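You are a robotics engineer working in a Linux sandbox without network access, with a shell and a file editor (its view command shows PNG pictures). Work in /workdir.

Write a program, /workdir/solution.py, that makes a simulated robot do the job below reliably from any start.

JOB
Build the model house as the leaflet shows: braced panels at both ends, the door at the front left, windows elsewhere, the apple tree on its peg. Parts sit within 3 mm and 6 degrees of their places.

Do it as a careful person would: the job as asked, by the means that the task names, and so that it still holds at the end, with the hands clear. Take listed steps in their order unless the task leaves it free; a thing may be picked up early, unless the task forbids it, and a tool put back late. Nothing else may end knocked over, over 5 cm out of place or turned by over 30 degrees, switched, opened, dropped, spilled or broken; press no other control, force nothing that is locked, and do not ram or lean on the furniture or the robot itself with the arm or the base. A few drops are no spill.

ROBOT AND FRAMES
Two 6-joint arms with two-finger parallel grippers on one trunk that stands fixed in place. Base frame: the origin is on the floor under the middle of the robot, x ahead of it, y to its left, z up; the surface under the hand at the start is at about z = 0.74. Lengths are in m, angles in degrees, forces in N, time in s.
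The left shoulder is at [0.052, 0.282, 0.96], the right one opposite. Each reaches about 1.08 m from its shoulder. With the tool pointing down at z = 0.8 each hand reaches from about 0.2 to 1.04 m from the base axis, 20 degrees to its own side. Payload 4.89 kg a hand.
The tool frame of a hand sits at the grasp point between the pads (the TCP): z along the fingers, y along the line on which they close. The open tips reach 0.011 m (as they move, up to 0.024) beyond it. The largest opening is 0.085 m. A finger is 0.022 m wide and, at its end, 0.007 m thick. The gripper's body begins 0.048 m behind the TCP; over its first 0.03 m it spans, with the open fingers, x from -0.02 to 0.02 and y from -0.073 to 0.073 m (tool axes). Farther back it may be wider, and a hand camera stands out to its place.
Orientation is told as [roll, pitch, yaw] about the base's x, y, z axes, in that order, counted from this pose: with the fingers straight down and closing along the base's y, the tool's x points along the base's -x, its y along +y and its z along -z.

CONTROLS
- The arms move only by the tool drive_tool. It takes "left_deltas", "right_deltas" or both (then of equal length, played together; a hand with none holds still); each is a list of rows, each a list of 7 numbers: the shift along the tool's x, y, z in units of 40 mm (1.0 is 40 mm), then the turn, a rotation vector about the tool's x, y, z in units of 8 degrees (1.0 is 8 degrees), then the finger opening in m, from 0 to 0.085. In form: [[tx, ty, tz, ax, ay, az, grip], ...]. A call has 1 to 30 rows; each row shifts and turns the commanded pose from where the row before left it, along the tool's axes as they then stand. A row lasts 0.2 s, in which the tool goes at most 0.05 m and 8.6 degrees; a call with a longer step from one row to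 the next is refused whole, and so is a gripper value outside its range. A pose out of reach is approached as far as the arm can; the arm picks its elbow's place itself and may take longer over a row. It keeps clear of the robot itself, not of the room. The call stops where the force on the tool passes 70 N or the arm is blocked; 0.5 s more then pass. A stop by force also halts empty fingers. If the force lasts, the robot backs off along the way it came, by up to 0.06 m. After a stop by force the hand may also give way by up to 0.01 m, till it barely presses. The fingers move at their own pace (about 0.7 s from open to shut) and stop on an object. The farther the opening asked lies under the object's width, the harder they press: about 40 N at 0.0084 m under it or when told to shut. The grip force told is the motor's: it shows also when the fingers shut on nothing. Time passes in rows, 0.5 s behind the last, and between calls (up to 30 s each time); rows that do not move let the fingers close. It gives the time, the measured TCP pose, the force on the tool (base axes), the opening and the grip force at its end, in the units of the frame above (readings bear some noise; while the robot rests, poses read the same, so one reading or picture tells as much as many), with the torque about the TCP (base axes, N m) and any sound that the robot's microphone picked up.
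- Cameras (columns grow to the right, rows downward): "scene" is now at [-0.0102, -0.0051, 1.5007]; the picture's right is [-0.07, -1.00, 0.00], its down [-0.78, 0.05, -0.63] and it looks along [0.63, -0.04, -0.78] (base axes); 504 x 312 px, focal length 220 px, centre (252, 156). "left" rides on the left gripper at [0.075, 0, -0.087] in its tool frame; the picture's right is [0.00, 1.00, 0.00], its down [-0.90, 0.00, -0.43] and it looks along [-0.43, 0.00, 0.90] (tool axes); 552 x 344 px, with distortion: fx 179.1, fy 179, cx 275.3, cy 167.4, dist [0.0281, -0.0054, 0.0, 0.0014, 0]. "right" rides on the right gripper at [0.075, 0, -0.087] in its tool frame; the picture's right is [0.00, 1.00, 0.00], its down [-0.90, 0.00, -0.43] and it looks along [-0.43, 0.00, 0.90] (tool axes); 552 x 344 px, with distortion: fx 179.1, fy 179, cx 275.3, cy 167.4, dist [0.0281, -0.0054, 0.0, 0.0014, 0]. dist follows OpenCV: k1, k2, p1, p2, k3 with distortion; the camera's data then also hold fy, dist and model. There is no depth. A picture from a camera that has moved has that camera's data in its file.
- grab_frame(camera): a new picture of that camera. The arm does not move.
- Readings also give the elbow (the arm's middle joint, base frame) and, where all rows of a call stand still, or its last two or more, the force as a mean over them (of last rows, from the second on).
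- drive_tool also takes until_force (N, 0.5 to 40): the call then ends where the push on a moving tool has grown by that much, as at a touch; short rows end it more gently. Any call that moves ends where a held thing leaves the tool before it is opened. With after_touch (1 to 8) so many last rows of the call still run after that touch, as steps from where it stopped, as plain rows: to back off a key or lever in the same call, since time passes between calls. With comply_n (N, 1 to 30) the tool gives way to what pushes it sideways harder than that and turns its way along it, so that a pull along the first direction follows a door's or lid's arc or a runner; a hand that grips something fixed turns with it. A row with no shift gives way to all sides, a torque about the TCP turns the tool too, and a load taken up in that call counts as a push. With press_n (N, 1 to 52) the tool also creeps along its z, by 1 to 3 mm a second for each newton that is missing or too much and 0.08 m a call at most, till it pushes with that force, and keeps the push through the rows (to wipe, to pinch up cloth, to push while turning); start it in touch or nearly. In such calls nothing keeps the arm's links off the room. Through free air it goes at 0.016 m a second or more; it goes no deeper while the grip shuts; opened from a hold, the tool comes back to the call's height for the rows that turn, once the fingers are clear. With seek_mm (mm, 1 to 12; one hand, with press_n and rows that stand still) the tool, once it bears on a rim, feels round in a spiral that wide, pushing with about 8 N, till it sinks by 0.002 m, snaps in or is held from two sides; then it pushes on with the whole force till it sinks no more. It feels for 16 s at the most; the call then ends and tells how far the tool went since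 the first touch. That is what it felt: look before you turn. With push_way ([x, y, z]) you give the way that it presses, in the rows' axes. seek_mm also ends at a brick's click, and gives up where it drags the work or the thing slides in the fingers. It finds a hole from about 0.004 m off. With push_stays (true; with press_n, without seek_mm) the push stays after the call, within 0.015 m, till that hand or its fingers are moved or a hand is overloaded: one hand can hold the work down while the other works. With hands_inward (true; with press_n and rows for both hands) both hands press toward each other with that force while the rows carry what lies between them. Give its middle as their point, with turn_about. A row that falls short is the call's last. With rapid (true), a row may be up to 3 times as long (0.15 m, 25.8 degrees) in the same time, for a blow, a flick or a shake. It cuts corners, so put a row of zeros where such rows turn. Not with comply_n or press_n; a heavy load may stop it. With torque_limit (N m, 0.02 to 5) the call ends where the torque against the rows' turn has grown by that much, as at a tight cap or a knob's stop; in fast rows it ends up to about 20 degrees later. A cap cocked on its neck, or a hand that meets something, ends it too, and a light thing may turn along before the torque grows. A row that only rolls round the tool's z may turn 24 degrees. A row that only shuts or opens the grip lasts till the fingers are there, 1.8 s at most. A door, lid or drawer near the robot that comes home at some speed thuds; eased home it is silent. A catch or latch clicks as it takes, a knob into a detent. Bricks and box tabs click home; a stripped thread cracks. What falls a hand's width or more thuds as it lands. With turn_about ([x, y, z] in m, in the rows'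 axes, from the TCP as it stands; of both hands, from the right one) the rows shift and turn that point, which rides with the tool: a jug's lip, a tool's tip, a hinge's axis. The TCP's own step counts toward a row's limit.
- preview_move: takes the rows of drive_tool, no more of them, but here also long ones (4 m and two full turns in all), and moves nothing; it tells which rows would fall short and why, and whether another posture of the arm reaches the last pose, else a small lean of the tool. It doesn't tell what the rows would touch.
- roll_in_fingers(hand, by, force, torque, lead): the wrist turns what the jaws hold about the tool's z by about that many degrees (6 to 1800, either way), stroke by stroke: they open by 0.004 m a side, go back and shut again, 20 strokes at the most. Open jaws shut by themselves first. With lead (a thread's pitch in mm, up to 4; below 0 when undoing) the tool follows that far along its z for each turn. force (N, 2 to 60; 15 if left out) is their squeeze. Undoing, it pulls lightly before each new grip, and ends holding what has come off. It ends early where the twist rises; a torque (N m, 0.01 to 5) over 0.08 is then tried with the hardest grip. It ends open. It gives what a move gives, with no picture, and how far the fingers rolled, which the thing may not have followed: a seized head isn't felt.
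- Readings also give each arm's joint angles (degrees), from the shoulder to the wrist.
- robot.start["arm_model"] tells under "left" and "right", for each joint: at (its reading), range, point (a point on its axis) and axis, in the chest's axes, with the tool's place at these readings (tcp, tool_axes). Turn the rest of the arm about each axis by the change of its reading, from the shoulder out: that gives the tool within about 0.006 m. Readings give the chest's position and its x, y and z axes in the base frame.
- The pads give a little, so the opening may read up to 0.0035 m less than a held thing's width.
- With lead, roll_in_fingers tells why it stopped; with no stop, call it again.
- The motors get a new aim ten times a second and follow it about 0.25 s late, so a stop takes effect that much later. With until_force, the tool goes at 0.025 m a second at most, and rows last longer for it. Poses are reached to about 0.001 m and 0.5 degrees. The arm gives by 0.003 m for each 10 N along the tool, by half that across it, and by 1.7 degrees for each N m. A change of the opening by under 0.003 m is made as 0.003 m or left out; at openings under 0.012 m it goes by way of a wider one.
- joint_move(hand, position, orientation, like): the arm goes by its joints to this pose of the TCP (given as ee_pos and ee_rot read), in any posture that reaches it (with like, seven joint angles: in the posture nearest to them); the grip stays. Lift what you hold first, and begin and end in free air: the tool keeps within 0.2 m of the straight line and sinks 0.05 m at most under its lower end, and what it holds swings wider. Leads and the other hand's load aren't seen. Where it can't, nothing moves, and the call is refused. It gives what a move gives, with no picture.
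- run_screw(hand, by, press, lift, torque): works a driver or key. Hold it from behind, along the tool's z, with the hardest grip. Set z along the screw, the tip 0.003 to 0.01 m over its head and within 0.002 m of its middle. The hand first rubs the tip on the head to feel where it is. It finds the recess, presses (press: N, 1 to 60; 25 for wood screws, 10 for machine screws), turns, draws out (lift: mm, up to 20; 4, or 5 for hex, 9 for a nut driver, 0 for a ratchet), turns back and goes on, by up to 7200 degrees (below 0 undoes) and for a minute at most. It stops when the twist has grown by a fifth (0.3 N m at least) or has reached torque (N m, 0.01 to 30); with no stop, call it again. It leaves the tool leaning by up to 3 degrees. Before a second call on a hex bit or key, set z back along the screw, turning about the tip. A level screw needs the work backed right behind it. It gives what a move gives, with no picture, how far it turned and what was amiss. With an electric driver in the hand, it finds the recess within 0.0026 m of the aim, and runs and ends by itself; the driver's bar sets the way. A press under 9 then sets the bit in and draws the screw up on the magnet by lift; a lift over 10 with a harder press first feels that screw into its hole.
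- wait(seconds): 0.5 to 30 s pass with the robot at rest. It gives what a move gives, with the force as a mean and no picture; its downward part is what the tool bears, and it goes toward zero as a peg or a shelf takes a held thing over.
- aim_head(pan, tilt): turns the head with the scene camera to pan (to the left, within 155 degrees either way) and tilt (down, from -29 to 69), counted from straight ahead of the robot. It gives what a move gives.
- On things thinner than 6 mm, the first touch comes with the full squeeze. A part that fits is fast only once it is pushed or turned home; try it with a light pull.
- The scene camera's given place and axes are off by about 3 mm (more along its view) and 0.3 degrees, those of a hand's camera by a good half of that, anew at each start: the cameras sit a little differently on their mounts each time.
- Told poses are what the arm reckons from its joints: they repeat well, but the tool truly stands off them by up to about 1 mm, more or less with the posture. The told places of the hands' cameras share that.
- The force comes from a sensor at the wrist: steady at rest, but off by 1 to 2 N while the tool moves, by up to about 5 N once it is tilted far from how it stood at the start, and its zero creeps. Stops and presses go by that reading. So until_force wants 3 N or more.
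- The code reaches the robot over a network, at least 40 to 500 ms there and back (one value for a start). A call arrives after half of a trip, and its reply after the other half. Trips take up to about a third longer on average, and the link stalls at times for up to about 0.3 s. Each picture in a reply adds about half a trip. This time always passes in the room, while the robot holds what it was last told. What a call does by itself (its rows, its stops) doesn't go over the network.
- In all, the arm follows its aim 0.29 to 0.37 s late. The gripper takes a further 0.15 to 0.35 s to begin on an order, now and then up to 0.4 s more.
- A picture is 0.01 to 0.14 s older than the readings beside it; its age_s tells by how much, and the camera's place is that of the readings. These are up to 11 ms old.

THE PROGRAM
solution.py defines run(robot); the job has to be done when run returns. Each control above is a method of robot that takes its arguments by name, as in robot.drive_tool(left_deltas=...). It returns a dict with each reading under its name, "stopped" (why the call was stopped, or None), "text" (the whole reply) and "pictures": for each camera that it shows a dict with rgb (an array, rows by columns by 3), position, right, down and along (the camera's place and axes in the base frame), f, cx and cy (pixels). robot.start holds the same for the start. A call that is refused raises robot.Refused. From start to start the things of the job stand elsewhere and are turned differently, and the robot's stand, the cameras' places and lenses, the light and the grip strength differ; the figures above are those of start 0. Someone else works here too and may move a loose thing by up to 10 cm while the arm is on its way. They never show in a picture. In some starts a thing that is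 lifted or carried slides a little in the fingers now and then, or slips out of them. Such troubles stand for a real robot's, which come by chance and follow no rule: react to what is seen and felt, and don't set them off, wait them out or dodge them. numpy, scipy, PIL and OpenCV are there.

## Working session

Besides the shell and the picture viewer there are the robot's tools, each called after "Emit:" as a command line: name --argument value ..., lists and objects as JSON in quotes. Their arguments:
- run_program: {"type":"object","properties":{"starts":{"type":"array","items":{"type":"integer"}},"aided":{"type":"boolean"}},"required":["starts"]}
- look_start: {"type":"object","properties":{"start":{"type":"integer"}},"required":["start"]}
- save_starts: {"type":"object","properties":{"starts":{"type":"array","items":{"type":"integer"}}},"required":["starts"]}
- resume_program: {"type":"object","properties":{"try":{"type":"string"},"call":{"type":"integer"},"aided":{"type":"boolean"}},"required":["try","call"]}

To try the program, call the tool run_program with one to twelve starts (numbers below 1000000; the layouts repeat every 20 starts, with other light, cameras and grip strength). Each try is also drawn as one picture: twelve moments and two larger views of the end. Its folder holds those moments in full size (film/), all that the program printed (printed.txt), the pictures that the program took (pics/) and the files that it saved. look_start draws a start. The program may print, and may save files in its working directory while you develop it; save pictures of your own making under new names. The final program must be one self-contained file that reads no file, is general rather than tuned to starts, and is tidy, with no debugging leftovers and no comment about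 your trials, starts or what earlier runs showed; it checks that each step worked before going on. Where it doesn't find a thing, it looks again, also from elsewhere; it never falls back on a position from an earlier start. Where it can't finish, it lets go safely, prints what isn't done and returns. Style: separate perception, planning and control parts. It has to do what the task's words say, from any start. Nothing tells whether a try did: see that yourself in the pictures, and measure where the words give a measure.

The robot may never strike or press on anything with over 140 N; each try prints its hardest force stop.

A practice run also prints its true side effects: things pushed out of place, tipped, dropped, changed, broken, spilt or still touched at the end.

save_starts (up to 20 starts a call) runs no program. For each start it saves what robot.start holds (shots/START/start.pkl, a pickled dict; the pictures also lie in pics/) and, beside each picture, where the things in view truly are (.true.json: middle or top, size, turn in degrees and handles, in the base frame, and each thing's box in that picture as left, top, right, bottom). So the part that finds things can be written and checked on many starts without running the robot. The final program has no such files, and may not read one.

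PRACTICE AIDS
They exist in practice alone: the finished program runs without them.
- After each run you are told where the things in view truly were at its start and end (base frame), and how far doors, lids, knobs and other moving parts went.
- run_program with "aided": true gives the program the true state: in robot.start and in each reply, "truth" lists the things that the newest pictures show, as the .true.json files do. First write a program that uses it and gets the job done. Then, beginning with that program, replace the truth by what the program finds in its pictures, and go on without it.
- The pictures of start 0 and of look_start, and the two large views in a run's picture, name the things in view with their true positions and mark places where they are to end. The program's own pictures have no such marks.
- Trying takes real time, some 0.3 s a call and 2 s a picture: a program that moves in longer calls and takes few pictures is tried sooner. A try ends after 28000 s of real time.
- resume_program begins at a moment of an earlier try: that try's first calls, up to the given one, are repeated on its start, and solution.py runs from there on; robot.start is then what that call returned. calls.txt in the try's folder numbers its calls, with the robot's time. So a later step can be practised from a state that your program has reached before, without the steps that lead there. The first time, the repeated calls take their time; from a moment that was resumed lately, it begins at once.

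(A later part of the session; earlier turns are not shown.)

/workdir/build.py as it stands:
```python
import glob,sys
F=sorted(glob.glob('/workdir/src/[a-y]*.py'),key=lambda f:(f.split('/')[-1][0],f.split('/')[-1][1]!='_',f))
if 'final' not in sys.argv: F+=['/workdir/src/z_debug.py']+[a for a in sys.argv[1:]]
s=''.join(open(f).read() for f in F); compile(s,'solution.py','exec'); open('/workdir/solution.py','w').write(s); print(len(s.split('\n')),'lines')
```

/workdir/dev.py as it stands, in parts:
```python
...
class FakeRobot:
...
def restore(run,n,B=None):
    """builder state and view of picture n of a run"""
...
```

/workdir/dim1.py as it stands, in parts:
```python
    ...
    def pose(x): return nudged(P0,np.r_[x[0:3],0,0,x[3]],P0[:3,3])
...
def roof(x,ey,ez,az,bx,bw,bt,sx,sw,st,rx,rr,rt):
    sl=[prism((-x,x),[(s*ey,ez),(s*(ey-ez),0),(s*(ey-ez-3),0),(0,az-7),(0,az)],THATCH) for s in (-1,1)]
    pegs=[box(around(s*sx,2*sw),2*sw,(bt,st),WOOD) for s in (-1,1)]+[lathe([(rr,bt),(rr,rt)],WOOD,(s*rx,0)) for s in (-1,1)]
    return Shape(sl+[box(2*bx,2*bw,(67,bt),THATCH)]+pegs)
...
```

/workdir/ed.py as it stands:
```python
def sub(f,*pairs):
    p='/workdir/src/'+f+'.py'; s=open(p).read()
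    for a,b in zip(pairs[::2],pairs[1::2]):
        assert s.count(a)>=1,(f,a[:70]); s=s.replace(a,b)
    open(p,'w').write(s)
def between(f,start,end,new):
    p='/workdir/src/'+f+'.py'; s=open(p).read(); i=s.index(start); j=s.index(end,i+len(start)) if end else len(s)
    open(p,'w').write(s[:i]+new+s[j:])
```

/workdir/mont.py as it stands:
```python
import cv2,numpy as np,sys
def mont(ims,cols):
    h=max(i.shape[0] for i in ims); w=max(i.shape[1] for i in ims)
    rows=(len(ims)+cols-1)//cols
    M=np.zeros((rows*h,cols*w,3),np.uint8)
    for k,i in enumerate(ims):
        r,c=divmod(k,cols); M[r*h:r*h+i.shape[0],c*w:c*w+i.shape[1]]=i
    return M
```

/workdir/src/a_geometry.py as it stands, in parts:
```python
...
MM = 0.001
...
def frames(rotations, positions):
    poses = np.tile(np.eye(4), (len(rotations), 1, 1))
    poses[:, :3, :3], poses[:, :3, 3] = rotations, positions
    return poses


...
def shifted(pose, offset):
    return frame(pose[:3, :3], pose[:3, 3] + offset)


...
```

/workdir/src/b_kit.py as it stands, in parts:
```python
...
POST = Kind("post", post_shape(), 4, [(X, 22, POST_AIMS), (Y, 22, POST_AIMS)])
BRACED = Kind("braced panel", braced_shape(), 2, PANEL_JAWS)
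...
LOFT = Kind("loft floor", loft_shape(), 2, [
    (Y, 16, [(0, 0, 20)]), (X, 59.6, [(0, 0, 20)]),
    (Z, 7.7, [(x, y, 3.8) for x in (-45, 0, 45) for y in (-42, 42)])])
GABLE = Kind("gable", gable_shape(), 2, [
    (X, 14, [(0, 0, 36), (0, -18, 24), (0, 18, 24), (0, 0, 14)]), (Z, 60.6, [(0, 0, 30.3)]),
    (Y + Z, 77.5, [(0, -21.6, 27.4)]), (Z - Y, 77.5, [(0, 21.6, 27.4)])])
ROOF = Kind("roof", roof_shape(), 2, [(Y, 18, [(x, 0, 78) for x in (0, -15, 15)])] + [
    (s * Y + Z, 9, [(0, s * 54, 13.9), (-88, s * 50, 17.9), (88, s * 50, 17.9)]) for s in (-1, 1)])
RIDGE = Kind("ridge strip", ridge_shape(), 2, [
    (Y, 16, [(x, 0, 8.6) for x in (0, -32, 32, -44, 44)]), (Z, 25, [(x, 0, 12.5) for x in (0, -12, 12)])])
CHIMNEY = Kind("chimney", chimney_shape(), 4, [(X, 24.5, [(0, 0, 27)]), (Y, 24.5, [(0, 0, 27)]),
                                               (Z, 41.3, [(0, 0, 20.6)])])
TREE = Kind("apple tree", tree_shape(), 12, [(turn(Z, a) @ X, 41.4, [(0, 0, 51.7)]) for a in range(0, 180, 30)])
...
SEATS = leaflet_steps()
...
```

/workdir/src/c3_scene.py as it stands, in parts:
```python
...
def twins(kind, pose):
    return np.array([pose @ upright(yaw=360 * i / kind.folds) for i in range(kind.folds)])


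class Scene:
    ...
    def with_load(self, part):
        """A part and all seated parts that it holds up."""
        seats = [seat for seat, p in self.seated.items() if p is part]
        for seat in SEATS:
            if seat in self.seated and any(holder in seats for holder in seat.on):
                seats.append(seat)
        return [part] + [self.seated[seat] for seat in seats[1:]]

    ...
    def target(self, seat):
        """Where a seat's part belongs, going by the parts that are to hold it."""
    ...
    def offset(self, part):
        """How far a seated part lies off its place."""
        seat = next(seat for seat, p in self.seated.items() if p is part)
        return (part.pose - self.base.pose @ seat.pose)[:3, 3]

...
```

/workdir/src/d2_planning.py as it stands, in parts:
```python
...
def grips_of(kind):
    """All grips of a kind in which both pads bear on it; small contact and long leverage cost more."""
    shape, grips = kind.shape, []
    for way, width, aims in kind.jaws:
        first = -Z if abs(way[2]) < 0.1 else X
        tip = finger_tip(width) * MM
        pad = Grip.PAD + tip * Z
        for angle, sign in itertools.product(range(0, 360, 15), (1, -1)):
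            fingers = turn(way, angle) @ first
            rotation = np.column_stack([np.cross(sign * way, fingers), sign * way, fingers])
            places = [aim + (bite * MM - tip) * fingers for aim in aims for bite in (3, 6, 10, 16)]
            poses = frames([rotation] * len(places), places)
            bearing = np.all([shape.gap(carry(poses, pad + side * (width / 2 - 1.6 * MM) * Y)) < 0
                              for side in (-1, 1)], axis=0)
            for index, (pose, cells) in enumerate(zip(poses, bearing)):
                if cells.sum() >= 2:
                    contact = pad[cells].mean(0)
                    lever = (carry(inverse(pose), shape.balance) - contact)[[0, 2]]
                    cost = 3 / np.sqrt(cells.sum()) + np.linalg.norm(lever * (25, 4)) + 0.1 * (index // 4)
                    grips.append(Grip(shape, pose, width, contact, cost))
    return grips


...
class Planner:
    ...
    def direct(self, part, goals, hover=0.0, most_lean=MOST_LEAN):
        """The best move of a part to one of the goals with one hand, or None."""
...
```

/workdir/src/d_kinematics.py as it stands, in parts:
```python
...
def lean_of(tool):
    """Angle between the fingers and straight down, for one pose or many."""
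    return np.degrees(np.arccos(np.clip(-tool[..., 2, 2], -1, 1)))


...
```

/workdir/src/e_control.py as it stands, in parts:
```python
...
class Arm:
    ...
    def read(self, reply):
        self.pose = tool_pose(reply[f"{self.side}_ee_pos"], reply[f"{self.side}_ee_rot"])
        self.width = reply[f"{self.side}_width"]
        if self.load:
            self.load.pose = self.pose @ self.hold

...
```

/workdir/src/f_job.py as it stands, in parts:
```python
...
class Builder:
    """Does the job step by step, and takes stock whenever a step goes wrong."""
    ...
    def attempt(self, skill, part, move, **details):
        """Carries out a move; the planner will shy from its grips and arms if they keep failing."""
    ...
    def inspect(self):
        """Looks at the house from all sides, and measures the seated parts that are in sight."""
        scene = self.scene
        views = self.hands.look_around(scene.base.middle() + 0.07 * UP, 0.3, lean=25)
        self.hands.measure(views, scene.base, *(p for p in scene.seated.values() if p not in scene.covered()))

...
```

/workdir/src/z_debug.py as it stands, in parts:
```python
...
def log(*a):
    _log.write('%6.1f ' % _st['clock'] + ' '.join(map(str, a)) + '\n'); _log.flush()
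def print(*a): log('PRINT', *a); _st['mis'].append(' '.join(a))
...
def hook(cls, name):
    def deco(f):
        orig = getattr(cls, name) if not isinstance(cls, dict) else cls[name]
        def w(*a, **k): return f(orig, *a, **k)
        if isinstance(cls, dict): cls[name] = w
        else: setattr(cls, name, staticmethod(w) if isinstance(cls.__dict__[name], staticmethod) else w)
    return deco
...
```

View /workdir/v/a.png

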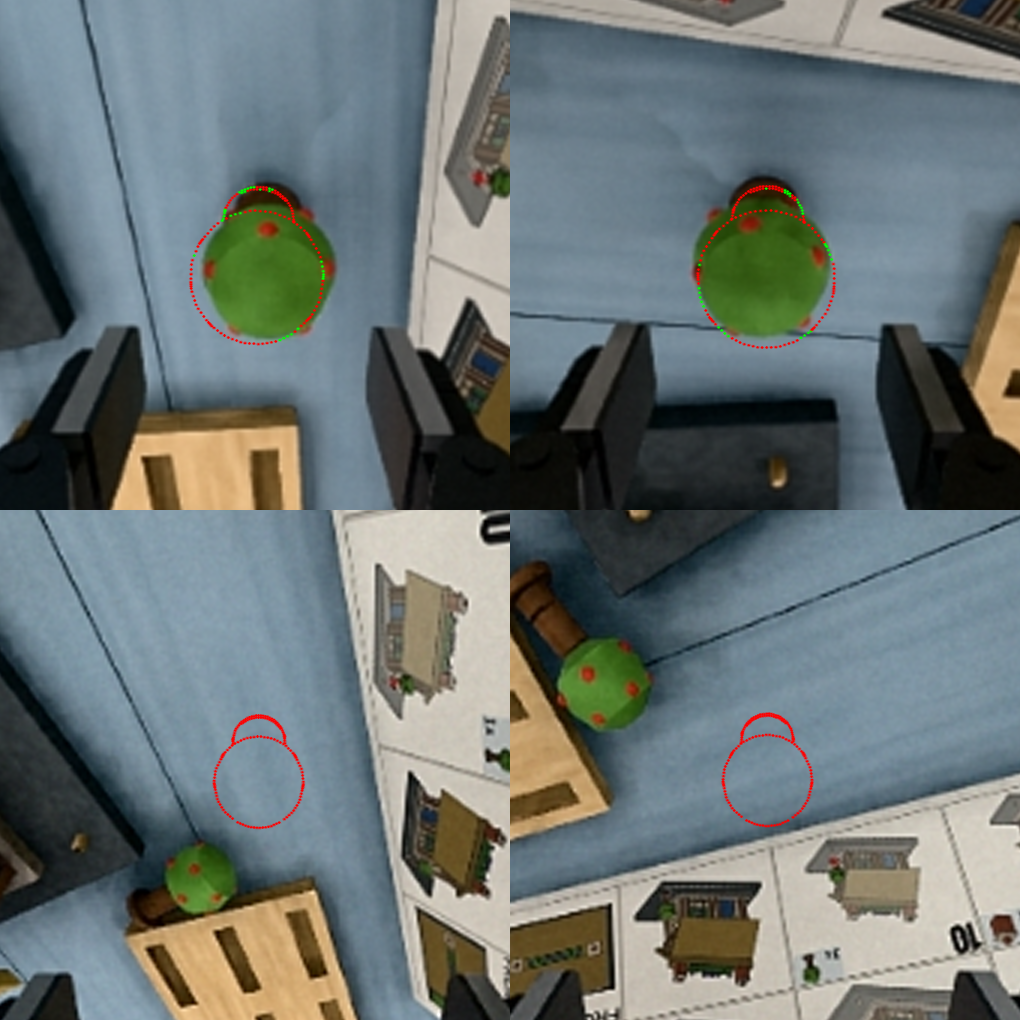

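```bash
cd /workdir; for f in runs/01[0-9]*/log.txt; do grep -A4 "DO .*apple tree" $f | grep "DO .*apple\|PRINT\|held\|SLID" | cut -c1-95 | awk -v f=${f:5:11} '{print f, $0}'; done | awk '{$2=""; print}' | cut -c1-100 | grep -v "house is built" | head -90
```

```text
011_start2/  DO install 19 apple tree right g[ 0. 0. 63.] w41 lean 0>0 p112 real 931
011_start2/  held p115 [-0.03 0.07 -0.11] [-0.02 0.12 0. ] w0.0416 [0.61 0.87] e0.47
011_start3/  DO install 19 apple tree right g[ 0. 0. 67.] w41 lean 0>0 p116 real 987
011_start3/  held p119 [-0.21 0.02 -0.36] [ 0.01 0.06 -0. ] w0.0414 [0.58 0.87] e0.51
012_start0/  DO install 19 apple tree right g[ 0. 0. 70.] w41 lean 0>0 p124 real 1044
012_start0/  SLID p128 [ 0.32 0.24 -3.1 ] [-0.04 0.08 0. ] w0.0416 [0.54 0.88] e0.43
012_start0/  DO install 19 apple tree right g[ 0. 0. 70.] w41 lean 0>0 p148 real 1281
012_start0/  held p152 [-0.42 0.19 -0.31] [-0.02 -0.03 0. ] w0.0416 [0.34 0.35] e0.56
012_start1/  DO install 19 apple tree right g[ 0. 0. 70.] w41 lean 0>0 p135 real 1097
012_start1/  held p139 [-0.2 -0.2 -0.76] [ 0.1 0.17 -0. ] w0.0415 [0.58 0.87] e0.61
012_start4/  DO install 19 apple tree left g[ 0. 0. 70.] w41 lean 0>0 p132 real 1161
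012_start4/  held p136 [ 0.53 -0.23 -2.28] [ 0.02 0.25 -0. ] w0.0405 [0.33 0.37] e0.79
012_start6/  DO install 19 apple tree right g[ 0. 0. 70.] w41 lean 0>0 p125 real 1013
012_start6/  held p129 [-0.09 0.05 -0.66] [0.01 0.2 0. ] w0.0416 [0.54 0.88] e0.64
013_start10  DO install 19 apple tree right g[ 0. 0. 64.] w41 lean 0>0 p235 real 2167
013_start10  PRINT Looking again: the apple tree slipped out of the fingers.
013_start10  DO shift (780.0 70.0 740.0 y90.0 t0.0) apple tree left g[13. -7. 60.] w41 lean 27>60 p2
013_start10  held p247 [-0.27 0.11 0.08] [-0.5 0.07 -0. ] w0.0417 [0.5 0.83] e0.59
013_start10  DO install 19 apple tree left g[ 0. 0. 64.] w41 lean 0>0 p248 real 2280
013_start10  held p252 [-0.22 -0.34 -0.56] [ 0.52 0.22 -0. ] w0.0417 [0.59 0.86] e0.57
013_start7/  DO install 19 apple tree right g[ 0. 0. 68.] w41 lean 0>0 p207 real 1966
013_start7/  SLID p211 [ 0.25 2.89 -0.96] [-2.95 0.78 -0. ] w0.0417 [0.64 0.86] e0.59
014_start11  DO install 19 apple tree left g[ 0. 0. 68.] w41 lean 0>0 p243 real 1573
014_start11  held p247 [ 0.26 0.73 -0.75] [-0.48 1.04 0. ] w0.0420 [0.65 0.86] e0.54
014_start12  DO install 19 apple tree right g[ 0. 0. 68.] w41 lean 0>0 p192 real 1187
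014_start12  held p196 [ 0.04 0.97 -0.64] [-0.73 0.57 0. ] w0.0416 [0.59 0.86] e0.62
014_start13  DO install 19 apple tree right g[ 0. 0. 68.] w41 lean 0>0 p254 real 1629
014_start13  held p258 [-0.05 0. -0.1 ] [ 0.08 -0.11 0.01] w0.0416 [0.58 0.86] e0.54
014_start14  DO install 19 apple tree right g[ 0. 0. 68.] w41 lean 0>0 p267 real 1846
014_start14  held p271 [-0.3 -0.58 -0.69] [0.67 0.54 0. ] w0.0416 [0.56 0.86] e0.67
015_start15  DO install 19 apple tree right g[ 0. 0. 64.] w41 lean 0>0 p241 real 1513
015_start15  PRINT Looking again: the apple tree slipped out of the fingers.
015_start15  DO shift (370.0 -260.0 740.0 y60.0 t0.0) apple tree right g[-12. -7. 66.] w41 lean 42>
015_start15  held p255 [-0.84 -0.33 -0.29] [ 0.23 -0.55 -0. ] w0.0420 [0.28 0.8 ] e0.72
015_start15  DO install 19 apple tree right g[ 0. 0. 64.] w41 lean 0>0 p256 real 1598
015_start15  held p260 [-0.94 -0.43 -0.04] [ 0.51 -0.94 0. ] w0.0412 [0.63 0.86] e0.50
015_start18  DO install 19 apple tree right g[ 0. 0. 68.] w41 lean 0>0 p225 real 1520
015_start18  held p229 [-0.04 0.38 -0.91] [-0.32 0.76 -0.01] w0.0416 [0.58 0.86] e0.68
015_start19  DO install 19 apple tree right g[ 0. 0. 64.] w41 lean 0>0 p258 real 1584
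015_start19  SLID p262 [-1.01 -3.32 -0.42] [ 3.6 -0.66 0. ] w0.0410 [0.65 0.86] e0.48
015_start5/  DO install 19 apple tree right g[ 0. 0. 68.] w41 lean 0>0 p237 real 1461
015_start5/  held p241 [-0.36 -0.29 -0.17] [ 0.22 -0.19 -0. ] w0.0414 [0.62 0.86] e0.50
016_start16  DO install 19 apple tree right g[ 0. 0. 68.] w41 lean 0>0 p58 real 1659
016_start16  PRINT Looking again: the apple tree is not where it should be.
016_start16  DO install 19 apple tree right g[ 8. -0. 66.] w41 lean 53>30 p69 real 1731
016_start16  held p73 [-0.99 0.97 0.96] [-1.15 -1.66 0.01] w0.0416 [0.86 0.89] e0.66
017_start17  DO install 19 apple tree right g[ 0. 0. 68.] w41 lean 0>0 p32 real 1474
017_start17  held p36 [ 0.18 -0.26 -0.61] [ 0.04 0.62 -0.01] w0.0417 [0.57 0.86] e0.70
019_start19  DO install 19 apple tree right g[ 0. 0. 64.] w41 lean 0>0 p141 real 958
019_start19  held p145 [-0.09 -0.07 -0.42] [-0.18 0.15 0. ] w0.0418 [0.63 0.86] e0.60
019_start31  DO install 19 apple tree left g[ 0. 0. 71.] w41 lean 0>0 p133 real 908
019_start31  PRINT Looking again: the fingers did not close on the apple tree as planned.
019_start31  DO shift (500.0 -270.0 740.0 y-150.0 t0.0) apple tree right g[ 7. -12. 66.] w41 lean 3
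019_start31  held p147 [-0.64 -0.02 1.86] [-0.14 -2.33 0. ] w0.0420 [0.8 0.89] e0.74
019_start31  DO install 19 apple tree right g[-4. 2. 68.] w41 lean 15>15 p148 real 1012
019_start31  held p152 [-0.37 -0.05 -0.27] [-0.25 -0.41 0. ] w0.0415 [0.46 0.8 ] e0.54
019_start36  DO install 19 apple tree right g[ 0. 0. 68.] w41 lean 0>0 p145 real 1003
019_start36  held p149 [ 0.4 -0.08 -0.54] [0.38 0.52 0. ] w0.0416 [0.6 0.86] e0.62
019_start37  DO install 19 apple tree right g[ 0. 0. 68.] w41 lean 0>0 p168 real 1122
019_start37  held p172 [-0.43 0.72 -0.65] [-0.69 0. -0. ] w0.0410 [0.54 0.86] e0.69
```

```bash
cd /workdir; cat > t_g2.py <<'E'
exec(open('/workdir/dev.py').read())
for k in (POST,BRACED,LOFT,GABLE,ROOF,RIDGE,CHIMNEY,TREE):
    G=[g for g in grips_of(k) if lean_of(g.pose)<1 and g.fits]; G.sort(key=lambda g:g.cost)
    print(k.name,[('%.0f'%(g.pose[2,3]*1000),'%.2f'%g.cost) for g in G[:(24 if k is TREE else 8):2]])
E
python t_g2.py; python - <<'E'
from ed import *
sub('d2_planning','''            places = [aim + (bite * MM - tip) * fingers for aim in aims for bite in (3, 6, 10, 16)]
            poses = frames([rotation] * len(places), places)
''','''            choices = [(rank, bite) for rank in range(len(aims)) for bite in (3, 6, 10, 16)]
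            poses = frames([rotation] * len(choices), [aims[i] + (bite * MM - tip) * fingers for i, bite in choices])
''','''            for index, (pose, cells) in enumerate(zip(poses, bearing)):''','''            for (rank, bite), pose, cells in zip(choices, poses, bearing):''',
'''np.linalg.norm(lever * (25, 4)) + 0.1 * (index // 4)''','''np.linalg.norm(lever * (25, 4)) + 0.1 * rank + 6 / bite ** 2''',
'''small contact and long leverage cost more."""''','''a shallow bite, small contact and long leverage cost more."""''')
E
python t_g2.py; awk 'length>120 {print FILENAME": "FNR}' src/[a-y]*.py
```

```text
post [('60', '0.39'), ('60', '0.39'), ('66', '0.41'), ('66', '0.41')]
braced panel [('55', '0.33'), ('39', '0.37'), ('61', '0.37'), ('36', '0.38')]
loft floor [('34', '0.46'), ('29', '0.51'), ('38', '0.55'), ('33', '0.62')]
gable [('44', '0.34'), ('50', '0.37'), ('54', '0.41'), ('57', '0.43')]
roof [('92', '0.52'), ('96', '0.60'), ('99', '0.66'), ('92', '0.88')]
ridge strip [('17', '0.45'), ('27', '0.50'), ('23', '0.51'), ('30', '0.58')]
chimney [('35', '0.35'), ('35', '0.35'), ('41', '0.41'), ('41', '0.41')]
apple tree [('58', '0.52'), ('58', '0.52'), ('64', '0.54'), ('64', '0.54'), ('64', '0.54'), ('64', '0.54'), ('64', '0.54'), ('64', '0.54'), ('68', '0.54'), ('68', '0.54'), ('58', '0.55'), ('58', '0.55')]
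post [('60', '0.41'), ('60', '0.41'), ('66', '0.47'), ('66', '0.47')]
braced panel [('55', '0.35'), ('61', '0.43'), ('26', '0.44'), ('32', '0.46')]
loft floor [('34', '0.52'), ('29', '0.57'), ('38', '0.72'), ('33', '0.79')]
gable [('44', '0.36'), ('50', '0.43'), ('54', '0.57'), ('22', '0.62')]
roof [('92', '0.58'), ('96', '0.76'), ('92', '0.94'), ('92', '1.04')]
ridge strip [('17', '0.48'), ('23', '0.57'), ('27', '0.67'), ('30', '1.25')]
chimney [('35', '0.37'), ('35', '0.37'), ('41', '0.47'), ('41', '0.47')]
apple tree [('58', '0.54'), ('58', '0.54'), ('58', '0.57'), ('58', '0.57'), ('58', '0.57'), ('58', '0.57'), ('64', '0.60'), ('64', '0.60'), ('64', '0.60'), ('64', '0.60'), ('64', '0.60'), ('64', '0.60')]
```

```bash
cd /workdir; python - <<'E'
from ed import *
sub('d2_planning','0.1 * rank + 6 / bite ** 2','0.1 * rank + 4 / bite ** 2')
E
cat > offroof.py <<'E'

@hook(Builder, 'centre_roof')
def _(o, self):
    s = self.scene
    if len(s.seated) == 19 and not _st.get('pushed'):
        _st['pushed'] = True; self.inspect(); roof = s.seated[SEATS[15]]
        way = s.base.pose[:3, :3] @ np.array([2.2 * np.sign(s.offset(roof) @ s.base.pose[:3, 0] + 1e-9), 0.7, 0]) * MM - s.offset(roof)
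        move = self.planner.direct(roof, np.array([shifted(roof.pose, way)]))
        log('FORCED roof shift', way * 1000, bool(move))
        if move: self.attempt(self.hands.adjust, roof, move, seat=SEATS[15])
    return o(self)
E
python build.py offroof.py; cat > t_adj.py <<'E'
exec(open('/workdir/dev.py').read())
for run,n,st in (('019_start36',145,16),('019_start37',168,17),('019_start31',133,11),('019_start19',141,19)):
    B=Builder(FakeRobot(st)); s=B.scene; restore(run,n,B); roof=s.seated[SEATS[15]]
    m=B.planner.direct(roof,np.array([shifted(roof.pose,[.002,0,0])])); print(len(s.with_load(roof)),m and (m.arm.side,m.grip.pose[:3,3]*1000,m.grip.retreat))
    m=B.planner.direct(s.parts[-1],twins(TREE,s.target(SEATS[-1])),0.03,31); print(m and (m.arm.side,m.grip.pose[:3,3]*1000))
E
python t_adj.py
```

```text
2372 lines
4 ('right', array([ 0.,  0., 92.]), np.float64(0.0345))
('right', array([ 0.  ,  0.  , 68.41]))
4 ('left', array([ 0.,  0., 92.]), np.float64(0.0345))
('right', array([ 0.  ,  0.  , 68.41]))
4 ('right', array([ 0.,  0., 92.]), np.float64(0.0345))
('right', array([-1.5 ,  0.87, 58.18]))
4 ('right', array([ 0.,  0., 92.]), np.float64(0.0345))
('right', array([ 0.  ,  0.  , 64.41]))
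```

Emit:
run_program --starts '[20,21,22,23,24,36]' --aided true

```text
start 20: the program ran to its end; ended at 1336 s after 575 calls; force stops 0; side effects: none; picture: runs/020_start20/film.png
truly, at the start (base frame, m): slate base middle [0.615, -0.002, 0.755], turned -90.0 degrees; grooved post middle [0.438, -0.284, 0.783], turned -142.0 degrees; grooved post middle [0.509, -0.14, 0.783], turned -90.0 degrees; grooved post middle [0.622, -0.459, 0.783], turned 83.0 degrees; grooved post middle [0.423, -0.181, 0.783], turned 45.0 degrees; grooved post middle [0.534, -0.187, 0.783], turned 46.0 degrees; grooved post middle [0.507, -0.472, 0.783], turned -151.0 degrees; braced panel middle [0.701, -0.296, 0.779], turned -98.0 degrees; braced panel middle [0.763, -0.214, 0.779], turned -98.0 degrees; window panel middle [0.75, -0.303, 0.779], turned -98.0 degrees; window panel middle [0.651, -0.289, 0.779], turned -98.0 degrees; window panel middle [0.714, -0.207, 0.779], turned -98.0 degrees; door panel middle [0.664, -0.2, 0.779], turned -98.0 degrees; loft floor middle [0.557, 0.272, 0.752], turned -86.0 degrees; gable middle [0.572, -0.388, 0.771], turned -104.0 degrees; gable middle [0.723, -0.423, 0.771], turned -106.0 degrees
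truly, at the end (base frame, m): slate base middle [0.615, -0.002, 0.755], turned -90.0 degrees; grooved post middle [0.577, 0.092, 0.801], turned -90.0 degrees; grooved post middle [0.577, -0.061, 0.801], turned 90.0 degrees; grooved post middle [0.653, -0.061, 0.801], turned 90.0 degrees; grooved post middle [0.577, 0.015, 0.801], turned -90.0 degrees; braced panel middle [0.615, -0.061, 0.803], turned 0.0 degrees; window panel middle [0.577, -0.024, 0.803], turned -90.0 degrees; door panel middle [0.577, 0.054, 0.803], turned -90.0 degrees; loft floor middle [0.616, 0.016, 0.849], turned -90.0 degrees; gable middle [0.615, -0.06, 0.874], turned -90.0 degrees; thatched roof middle [0.616, 0.015, 0.889], turned 89.0 degrees; chimney middle [0.617, 0.093, 0.948], turned -1.0 degrees; chimney middle [0.615, -0.062, 0.948], turned 89.0 degrees; iris strip middle [0.616, 0.015, 0.94], turned -90.0 degrees; apple tree middle [0.563, -0.113, 0.794], turned 49.0 degrees
1 mishaps; ['The house is built.'] seated 20 real 1181

start 21: the program ran to its end; ended at 1154 s after 531 calls; force stops 0; side effects: none; picture: runs/020_start21/film.png
truly, at the start (base frame, m): slate base middle [0.615, -0.152, 0.755], turned -90.0 degrees; grooved post middle [0.915, -0.453, 0.783], turned 1.0 degrees; grooved post middle [0.752, -0.147, 0.783], turned -24.0 degrees; grooved post middle [0.561, -0.543, 0.783], turned 160.0 degrees; grooved post middle [0.621, -0.634, 0.783], turned -31.0 degrees; grooved post middle [0.801, -0.59, 0.783], turned -138.0 degrees; grooved post middle [0.836, -0.465, 0.783], turned 32.0 degrees; braced panel middle [0.715, -0.45, 0.779], turned -90.0 degrees; braced panel middle [0.765, -0.36, 0.779], turned -90.0 degrees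; window panel middle [0.765, -0.45, 0.779], turned -90.0 degrees; window panel middle [0.665, -0.45, 0.779], turned -90.0 degrees; window panel middle [0.715, -0.36, 0.779], turned -90.0 degrees; door panel middle [0.665, -0.36, 0.779], turned -90.0 degrees; loft floor middle [0.499, 0.096, 0.752], turned -159.0 degrees; gable middle [0.56, -0.45, 0.771], turned -106.0 degrees; gable middle [0.706, -0.573, 0.771], turned -87.0 degrees
truly, at the end (base frame, m): slate base middle [0.615, -0.152, 0.755], turned -90.0 degrees; grooved post middle [0.577, -0.059, 0.801], turned 1.0 degrees; grooved post middle [0.653, -0.211, 0.801], turned 180.0 degrees; grooved post middle [0.577, -0.211, 0.801], turned 0.0 degrees; grooved post middle [0.577, -0.135, 0.801], turned -90.0 degrees; braced panel middle [0.615, -0.21, 0.803], turned 0.0 degrees; window panel middle [0.578, -0.173, 0.803], turned -90.0 degrees; door panel middle [0.578, -0.097, 0.803], turned -90.0 degrees; loft floor middle [0.615, -0.135, 0.849], turned -90.0 degrees; gable middle [0.616, -0.21, 0.874], turned -90.0 degrees; thatched roof middle [0.616, -0.135, 0.889], turned -90.0 degrees; chimney middle [0.615, -0.057, 0.948], turned 179.0 degrees; chimney middle [0.615, -0.213, 0.948], turned 0.0 degrees; iris strip middle [0.615, -0.134, 0.94], turned 90.0 degrees; apple tree middle [0.564, -0.263, 0.794], turned 15.0 degrees
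0 mishaps; ['The house is built.'] seated 20 real 1010

start 22: the program ran to its end; ended at 1371 s after 557 calls; force stops 0; side effects: none; picture: runs/020_start22/film.png
truly, at the start (base frame, m): slate base middle [0.407, 0.046, 0.755], turned 168.0 degrees; grooved post middle [0.484, -0.269, 0.783], turned -17.0 degrees; grooved post middle [0.508, -0.227, 0.783], turned -7.0 degrees; grooved post middle [0.64, -0.023, 0.783], turned 53.0 degrees; grooved post middle [0.437, -0.157, 0.783], turned -171.0 degrees; grooved post middle [0.748, -0.385, 0.783], turned 42.0 degrees; grooved post middle [0.656, -0.484, 0.783], turned -65.0 degrees; braced panel middle [0.679, -0.297, 0.779], turned -92.0 degrees; braced panel middle [0.732, -0.209, 0.779], turned -92.0 degrees; window panel middle [0.729, -0.299, 0.779], turned -92.0 degrees; window panel middle [0.629, -0.296, 0.779], turned -92.0 degrees; window panel middle [0.682, -0.207, 0.779], turned -92.0 degrees; door panel middle [0.632, -0.206, 0.779], turned -92.0 degrees; loft floor middle [0.425, 0.324, 0.752], turned -138.0 degrees; gable middle [0.499, -0.319, 0.771], turned -72.0 degrees; gable middle [0.554, -0.427, 0.771], turned -54.0 degrees
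truly, at the end (base frame, m): slate base middle [0.407, 0.046, 0.755], turned 168.0 degrees; grooved post middle [0.342, 0.021, 0.801], turned -12.0 degrees; grooved post middle [0.417, 0.005, 0.801], turned 79.0 degrees; grooved post middle [0.491, -0.01, 0.801], turned 168.0 degrees; grooved post middle [0.358, 0.095, 0.801], turned -12.0 degrees; braced panel middle [0.351, 0.058, 0.803], turned -102.0 degrees; window panel middle [0.379, 0.012, 0.803], turned -12.0 degrees; window panel middle [0.455, -0.002, 0.803], turned -12.0 degrees; loft floor middle [0.425, 0.042, 0.849], turned 168.0 degrees; thatched roof middle [0.424, 0.043, 0.889], turned 168.0 degrees; chimney middle [0.501, 0.027, 0.948], turned -102.0 degrees; chimney middle [0.348, 0.058, 0.948], turned 168.0 degrees; iris strip middle [0.424, 0.043, 0.94], turned -11.0 degrees; apple tree middle [0.31, 0.12, 0.794], turned -113.0 degrees
1 mishaps; ['The house is built.'] seated 20 real 1179

start 23: the program ran to its end; ended at 1348 s after 607 calls; force stops 0; side effects: none; picture: runs/020_start23/film.png
truly, at the start (base frame, m): slate base middle [0.47, -0.115, 0.755], turned 173.0 degrees; grooved post middle [0.694, -0.589, 0.783], turned 152.0 degrees; grooved post middle [0.842, -0.61, 0.783], turned 53.0 degrees; grooved post middle [0.654, -0.639, 0.783], turned -122.0 degrees; grooved post middle [0.477, -0.373, 0.783], turned 72.0 degrees; grooved post middle [0.658, -0.536, 0.783], turned -30.0 degrees; grooved post middle [0.393, -0.562, 0.783], turned -119.0 degrees; braced panel middle [0.704, -0.422, 0.779], turned -95.0 degrees; braced panel middle [0.762, -0.337, 0.779], turned -95.0 degrees; window panel middle [0.754, -0.426, 0.779], turned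 -95.0 degrees; window panel middle [0.654, -0.417, 0.779], turned -95.0 degrees; window panel middle [0.712, -0.332, 0.779], turned -95.0 degrees; door panel middle [0.662, -0.328, 0.779], turned -95.0 degrees; loft floor middle [0.46, 0.208, 0.752], turned 93.0 degrees; gable middle [0.513, -0.537, 0.771], turned -104.0 degrees; gable middle [0.821, -0.523, 0.771], turned -113.0 degrees
truly, at the end (base frame, m): slate base middle [0.47, -0.115, 0.755], turned 173.0 degrees; grooved post middle [0.416, -0.069, 0.801], turned 83.0 degrees; grooved post middle [0.558, -0.165, 0.801], turned 83.0 degrees; grooved post middle [0.407, -0.145, 0.801], turned -7.0 degrees; grooved post middle [0.483, -0.154, 0.801], turned -97.0 degrees; braced panel middle [0.411, -0.107, 0.803], turned -97.0 degrees; window panel middle [0.445, -0.149, 0.803], turned -7.0 degrees; window panel middle [0.52, -0.159, 0.803], turned -8.0 degrees; loft floor middle [0.487, -0.117, 0.849], turned -7.0 degrees; thatched roof middle [0.487, -0.117, 0.889], turned 173.0 degrees; chimney middle [0.409, -0.108, 0.948], turned 173.0 degrees; chimney middle [0.564, -0.127, 0.948], turned -7.0 degrees; iris strip middle [0.487, -0.117, 0.94], turned 173.0 degrees; apple tree middle [0.367, -0.049, 0.794], turned -96.0 degrees
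2 mishaps; ['The house is built.'] seated 20 real 1204

start 24: the program ran to its end; ended at 1241 s after 556 calls; force stops 0; side effects: none; picture: runs/020_start24/film.png
truly, at the start (base frame, m): slate base middle [0.589, -0.008, 0.755], turned -84.0 degrees; grooved post middle [0.436, -0.417, 0.783], turned 19.0 degrees; grooved post middle [0.459, -0.361, 0.783], turned 162.0 degrees; grooved post middle [0.643, -0.417, 0.783], turned -123.0 degrees; grooved post middle [0.785, -0.284, 0.783], turned 147.0 degrees; grooved post middle [0.441, -0.115, 0.783], turned -139.0 degrees; grooved post middle [0.451, -0.468, 0.783], turned 22.0 degrees; braced panel middle [0.669, -0.314, 0.779], turned -90.0 degrees; braced panel middle [0.719, -0.224, 0.779], turned -90.0 degrees; window panel middle [0.719, -0.314, 0.779], turned -90.0 degrees; window panel middle [0.619, -0.313, 0.779], turned -90.0 degrees; window panel middle [0.669, -0.224, 0.779], turned -90.0 degrees; door panel middle [0.619, -0.223, 0.779], turned -90.0 degrees; loft floor middle [0.525, 0.258, 0.752], turned -14.0 degrees; gable middle [0.487, -0.285, 0.771], turned -64.0 degrees; gable middle [0.644, -0.491, 0.771], turned -75.0 degrees
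truly, at the end (base frame, m): slate base middle [0.589, -0.008, 0.755], turned -84.0 degrees; grooved post middle [0.549, 0.005, 0.801], turned 96.0 degrees; grooved post middle [0.633, -0.062, 0.801], turned -174.0 degrees; grooved post middle [0.541, 0.08, 0.801], turned -84.0 degrees; grooved post middle [0.557, -0.071, 0.801], turned 96.0 degrees; braced panel middle [0.596, -0.066, 0.803], turned 6.0 degrees; window panel middle [0.552, -0.033, 0.803], turned -84.0 degrees; door panel middle [0.545, 0.043, 0.803], turned -84.0 degrees; loft floor middle [0.587, 0.009, 0.849], turned -84.0 degrees; gable middle [0.596, -0.067, 0.874], turned -84.0 degrees; thatched roof middle [0.588, 0.009, 0.889], turned -84.0 degrees; chimney middle [0.596, -0.069, 0.948], turned -174.0 degrees; chimney middle [0.579, 0.086, 0.948], turned -174.0 degrees; iris strip middle [0.588, 0.008, 0.94], turned -84.0 degrees; apple tree middle [0.548, -0.124, 0.794], turned -163.0 degrees
0 mishaps; ['The house is built.'] seated 20 real 1097

start 36: the program ran to its end; ended at 1181 s after 493 calls; force stops 0; side effects: none; picture: runs/020_start36/film.png
truly, at the start (base frame, m): slate base middle [0.555, -0.084, 0.755], turned -4.0 degrees; grooved post middle [0.56, -0.288, 0.783], turned -62.0 degrees; grooved post middle [0.536, -0.44, 0.783], turned -125.0 degrees; grooved post middle [0.511, -0.221, 0.783], turned 166.0 degrees; grooved post middle [0.375, -0.353, 0.783], turned -138.0 degrees; grooved post middle [0.846, -0.368, 0.783], turned -30.0 degrees; grooved post middle [0.725, -0.266, 0.783], turned -56.0 degrees; braced panel middle [0.662, -0.436, 0.779], turned -94.0 degrees; braced panel middle [0.719, -0.35, 0.779], turned -94.0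 degrees; window panel middle [0.712, -0.44, 0.779], turned -94.0 degrees; window panel middle [0.613, -0.432, 0.779], turned -94.0 degrees; window panel middle [0.669, -0.346, 0.779], turned -94.0 degrees; door panel middle [0.619, -0.343, 0.779], turned -94.0 degrees; loft floor middle [0.55, 0.134, 0.752], turned 1.0 degrees; gable middle [0.578, -0.574, 0.771], turned -107.0 degrees; gable middle [0.846, -0.576, 0.771], turned -83.0 degrees
truly, at the end (base frame, m): slate base middle [0.555, -0.084, 0.755], turned -4.0 degrees; grooved post middle [0.534, -0.121, 0.801], turned -94.0 degrees; grooved post middle [0.464, -0.039, 0.801], turned 176.0 degrees; grooved post middle [0.459, -0.115, 0.801], turned -94.0 degrees; grooved post middle [0.61, -0.126, 0.801], turned -4.0 degrees; braced panel middle [0.461, -0.077, 0.803], turned -94.0 degrees; window panel middle [0.573, -0.123, 0.803], turned -4.0 degrees; door panel middle [0.497, -0.117, 0.803], turned -4.0 degrees; loft floor middle [0.538, -0.083, 0.849], turned -4.0 degrees; thatched roof middle [0.537, -0.082, 0.889], turned 176.0 degrees; chimney middle [0.459, -0.077, 0.948], turned 176.0 degrees; chimney middle [0.615, -0.088, 0.948], turned 86.0 degrees; iris strip middle [0.536, -0.082, 0.94], turned -4.0 degrees; apple tree middle [0.662, -0.143, 0.794], turned -63.0 degrees
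0 mishaps; ['The house is built.'] seated 20 real 1007
```

```bash
cd /workdir; for s in 20 21 22 23 24 36; do echo == $s; grep "PRINT\|ROOF\|FINAL\|DO adjust\|FORCED" runs/020_start$s/log.txt | cut -c1-200; done
cat > chk.py <<'E'
"""python chk.py < pasted 'truly, at the end' lines : offsets of the listed parts from their places"""
import sys,re,numpy as np
SE={'grooved post':[(x,y,801,90) for x in(-76,0,76) for y in(-38,38)],'braced panel':[(-76,0,803,180,90),(76,0,803,180,90)],
'window panel':[(-38,38,803,180),(38,38,803,180),(38,-38,803,180)],'door panel':[(-38,-38,803,180)],'loft floor':[(0,0,849,180)],'gable':[(-76,0,874,180),(76,0,874,180)],
'thatched roof':[(0,0,889,180)],'iris strip':[(0,0,940,180)],'chimney':[(-78,0,948,90),(78,0,948,90)],'apple tree':[(128,-52,794,1e-9)]}
for line in sys.stdin:
    T=[(n.strip(),np.array([x,y,z],float)*1000,float(a)) for n,x,y,z,a in re.findall(r'([a-z ]+) middle \[([-\d.]+), ([-\d.]+), ([-\d.]+)\], turned ([-\d.]+)',line)]
    if not T: continue
    _,b,ya=T[0]; best=None
    for d in np.linspace(-.5,.5,11):
        c,s=np.cos(np.radians(ya+d)),np.sin(np.radians(ya+d)); R=np.array([[c,-s],[s,c]]); o=b[:2]-17.5*R[:,0]; out=[]
        for n,p,a in T[1:]:
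            if n not in SE: continue
            q=np.r_[(p[:2]-o)@R,p[2]]; e=min(SE[n],key=lambda e:np.linalg.norm(q-e[:3]))
            out.append((np.linalg.norm(q-e[:3]),abs((a-ya-(e[4] if len(e)>4 else 0)+e[3]/2)%e[3]-e[3]/2),n))
        k=sum(x[0]**2 for x in out)
        if best is None or k<best[0]: best=(k,out)
    w=max(best[1]); print(line[:12].split(':')[0],len(best[1]),'parts; worst %.1f mm (%s), worst turn %.0f deg'%(w[0],w[2],max(x[1] for x in best[1])))
E
ls runs/020_start20 | grep -v "^p[0-9]"; cut -c1-300 runs/020_start20/printed.txt
```

```text
== 20
 396.2 PRINT Looking again: the post slipped out of the fingers.
 971.2 ROOF ro:[-0.8 -0.5]
1121.0 ROOF ro:[-1.  -0.5] ri:[-0.5 -0.1] ch:[-0.6  0.1] ch:[-1.3 -1. ]
1121.0 FORCED roof shift [1.15 1.18 0.  ] True
1121.0 DO adjust 15 roof left g[ 0.  0. 92.] w18 lean 0>0  p152 real 997
1196.6 ROOF ri:[-2.2  1.7] ch:[-2.3  1.9] ch:[-2.9  0.4] ro:[-2.5  1.2]
1196.6 DO adjust 15 roof left g[ 0.  0. 92.] w18 lean 0>0  p158 real 1078
1261.4 ROOF ri:[0.4 1. ] ch:[0.2 1.2] ch:[-0.4 -0.7] ro:[-0.1  0.5]
1327.2 ROOF ri:[0.4 1. ] ch:[0.3 1.3] ch:[-0.6 -0.8] ro:[-0.1  0.5] ap:[ 0.  -0.4]
1327.2 FINAL po:0.4/0 po:0.6/1 po:0.5/1 po:0.5/0 po:0.3/0 po:0.5/1 br:1.3/0 br:0.8/1 wi:0.3/0 wi:0.9/0 wi:0.4/1 do:1.4/0 lo:0.2/0 ga:0.7/0 ga:1.2/0 ri:1.0/1 ch:1.3/2 ch:1.0/1 ro:0.5/1 ap:0.4/0
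1327.2 PRINT The house is built.
== 21
 841.3 ROOF ro:[ 0.7 -0.8]
 990.8 ROOF ro:[ 0.7 -0.8] ri:[ 0.4 -0.9] ch:[ 0.8 -0.7] ch:[ 1.3 -1.4]
 990.8 FORCED roof shift [ 1.52 -1.5   0.  ] True
 990.8 DO adjust 15 roof right g[ 0.  0. 92.] w18 lean 0>0  p142 real 883
1038.2 ROOF ri:[1.4 0.4] ch:[1.9 0.3] ch:[2.4 0.2] ro:[1.9 0.5]
1038.2 DO adjust 15 roof right g[ 0.  0. 92.] w18 lean 0>0  p148 real 921
1085.0 ROOF ri:[-0.6  0.3] ch:[0.  0.1] ch:[ 0.6 -0.2] ro:[-0.2  0.2]
1146.7 ROOF ri:[-0.5  0.2] ch:[-0.1  0.2] ch:[ 0.5 -0.2] ro:[-0.   0.2] ap:[-0.2  0.4]
1146.7 FINAL po:0.3/0 po:0.7/1 po:0.2/0 po:0.3/1 po:0.5/0 po:0.5/1 br:0.8/0 br:0.9/0 wi:0.3/0 wi:0.6/0 wi:0.5/0 do:0.7/0 lo:0.4/0 ga:1.1/0 ga:1.3/0 ri:0.6/0 ch:0.2/1 ch:0.6/2 ro:0.2/0 ap:0.5/0
1146.7 PRINT The house is built.
== 22
 558.8 PRINT Looking again: the apple tree has been moved.
1025.7 ROOF ro:[-0.7  0.5]
1187.5 ROOF ro:[-1.1  0.6] ri:[-0.4  0.2] ch:[-1.9  0.4] ch:[-1.5  0.2]
1187.5 FORCED roof shift [ 1.09 -0.35  0.  ] True
1187.5 DO adjust 15 roof left g[ 0.  0. 92.] w18 lean 0>0  p152 real 1035
1237.6 ROOF ri:[-2.   0.3] ch:[-3.5  0.9] ch:[-3.  0.] ro:[-2.6  0.7]
1237.6 DO adjust 15 roof left g[ 0.  0. 92.] w18 lean 0>0  p158 real 1080
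1288.0 ROOF ri:[ 1.  -0.1] ch:[-0.5 -0.3] ch:[-0.1  0.5] ro:[0.3 0.2]
1357.1 ROOF ri:[ 0.9 -0.3] ch:[-0.4 -0.3] ch:[-0.   0.2] ro:[0.3 0.2] ap:[-0.2 -0.1]
1357.1 FINAL po:0.5/0 po:0.4/1 po:0.5/1 po:0.4/1 po:0.4/1 po:0.5/0 br:1.1/0 br:0.8/1 wi:1.0/0 wi:1.2/0 wi:1.3/0 do:0.9/0 lo:0.9/0 ga:0.9/0 ga:0.5/1 ri:1.0/0 ch:0.5/0 ch:0.2/0 ro:0.4/0 ap:0.3/0
1357.1 PRINT The house is built.
== 23
 689.7 PRINT Looking again: the loft floor is not where it should be.
 894.2 PRINT Looking again: the roof slipped out of the fingers.
1027.3 ROOF ro:[-0.6  0.7]
1175.3 ROOF ro:[-0.6  0.7] ri:[-1.   0.5] ch:[-1.1  0.7] ch:[-0.2  0.3]
1175.3 FORCED roof shift [ 1.64 -0.18  0.  ] True
1175.3 DO adjust 15 roof right g[ 0.  0. 92.] w18 lean 0>0  p165 real 1054
1220.7 ROOF ri:[-3.   0.8] ch:[-2.9  0.5] ch:[-2.   0.7] ro:[-2.4  0.8]
1220.7 DO adjust 15 roof right g[ 0.  0. 92.] w18 lean 0>0  p171 real 1096
1276.3 ROOF ri:[-0.3  0.5] ch:[-0.7  0.4] ch:[0.4 0.3] ro:[0.1 0.5]
1340.5 ROOF ri:[-0.3  0.3] ch:[-0.7  0.4] ch:[0.2 0.3] ro:[0.2 0.4] ap:[-0.5  0. ]
1340.5 FINAL po:0.5/1 po:0.7/0 po:0.4/0 po:0.9/0 po:0.7/1 po:0.4/0 br:0.2/0 br:1.0/1 wi:0.2/0 wi:1.2/0 wi:0.4/1 do:0.4/0 lo:0.0/0 ga:0.7/0 ga:0.3/0 ri:0.4/0 ch:0.8/0 ch:0.4/1 ro:0.4/0 ap:0.5/0
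1340.5 PRINT The house is built.
== 24
 859.6 ROOF ro:[ 0.6 -0.7]
1001.2 ROOF ro:[ 0.7 -0.7] ri:[ 1.1 -0.3] ch:[ 0.2 -1. ] ch:[ 1.2 -1.2]
1001.2 FORCED roof shift [ 1.6  -1.34  0.  ] True
1001.2 DO adjust 15 roof left g[ 0.  0. 92.] w18 lean 0>0  p144 real 906
1064.8 ROOF ri:[2.7 0.8] ch:[ 1.6 -0.1] ch:[2.4 0.2] ro:[2.4 0.5]
1064.8 DO adjust 15 roof left g[ 0.  0. 92.] w18 lean 0>0  p150 real 956
1142.6 ROOF ri:[1.  0.6] ch:[-0.1 -0.4] ch:[0.7 0.3] ro:[0.6 0.1]
1232.0 ROOF ri:[0.9 0.5] ch:[-0.2 -0.4] ch:[ 0.7 -0.3] ro:[0.4 0. ] ap:[-0.3 -1.3]
1232.0 FINAL po:0.6/0 po:0.5/1 po:0.3/1 po:0.6/0 po:0.6/0 po:0.8/0 br:1.1/1 br:1.2/0 wi:0.5/0 wi:0.9/1 wi:1.3/0 do:0.6/0 lo:0.1/0 ga:1.7/0 ga:0.3/0 ri:1.0/0 ch:0.5/0 ch:0.8/0 ro:0.4/0 ap:1.3/0
1232.0 PRINT The house is built.
== 36
 839.2 ROOF ro:[ 0.9 -1. ]
 993.3 ROOF ro:[ 1.1 -0.8] ri:[ 0.6 -1. ] ch:[0.9 0.3] ch:[ 1.4 -2.1]
 993.3 FORCED roof shift [1.21 1.42 0.  ] True
 993.3 DO adjust 15 roof right g[ 0.  0. 92.] w18 lean 0>0  p131 real 846
1047.2 ROOF ri:[1.6 0.4] ch:[2. 1.] ch:[ 2.5 -0.1] ro:[2.2 0.7]
1047.2 DO adjust 15 roof right g[ 0.  0. 92.] w18 lean 0>0  p137 real 896
1105.6 ROOF ri:[-0.5  0. ] ch:[-0.2  0.3] ch:[ 0.1 -0.4] ro:[0.  0.2]
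1173.2 ROOF ri:[-0.5  0.1] ch:[-0.3  0.2] ch:[ 0.1 -0.4] ro:[0.2 0.2] ap:[0.8 0. ]
1173.2 FINAL po:0.5/0 po:0.2/0 po:0.2/0 po:0.5/0 po:0.4/0 po:0.4/0 br:1.1/0 br:0.3/1 wi:0.9/0 wi:0.3/0 wi:0.6/0 do:0.7/0 lo:0.9/0 ga:0.4/0 ga:1.7/0 ri:0.5/0 ch:0.4/0 ch:0.4/2 ro:0.3/0 ap:0.8/0
1173.2 PRINT The house is built.
calls.txt
film
film.png
log.txt
pics
printed.txt
solution.py
1 mishaps; ['The house is built.'] seated 20 real 1181
```

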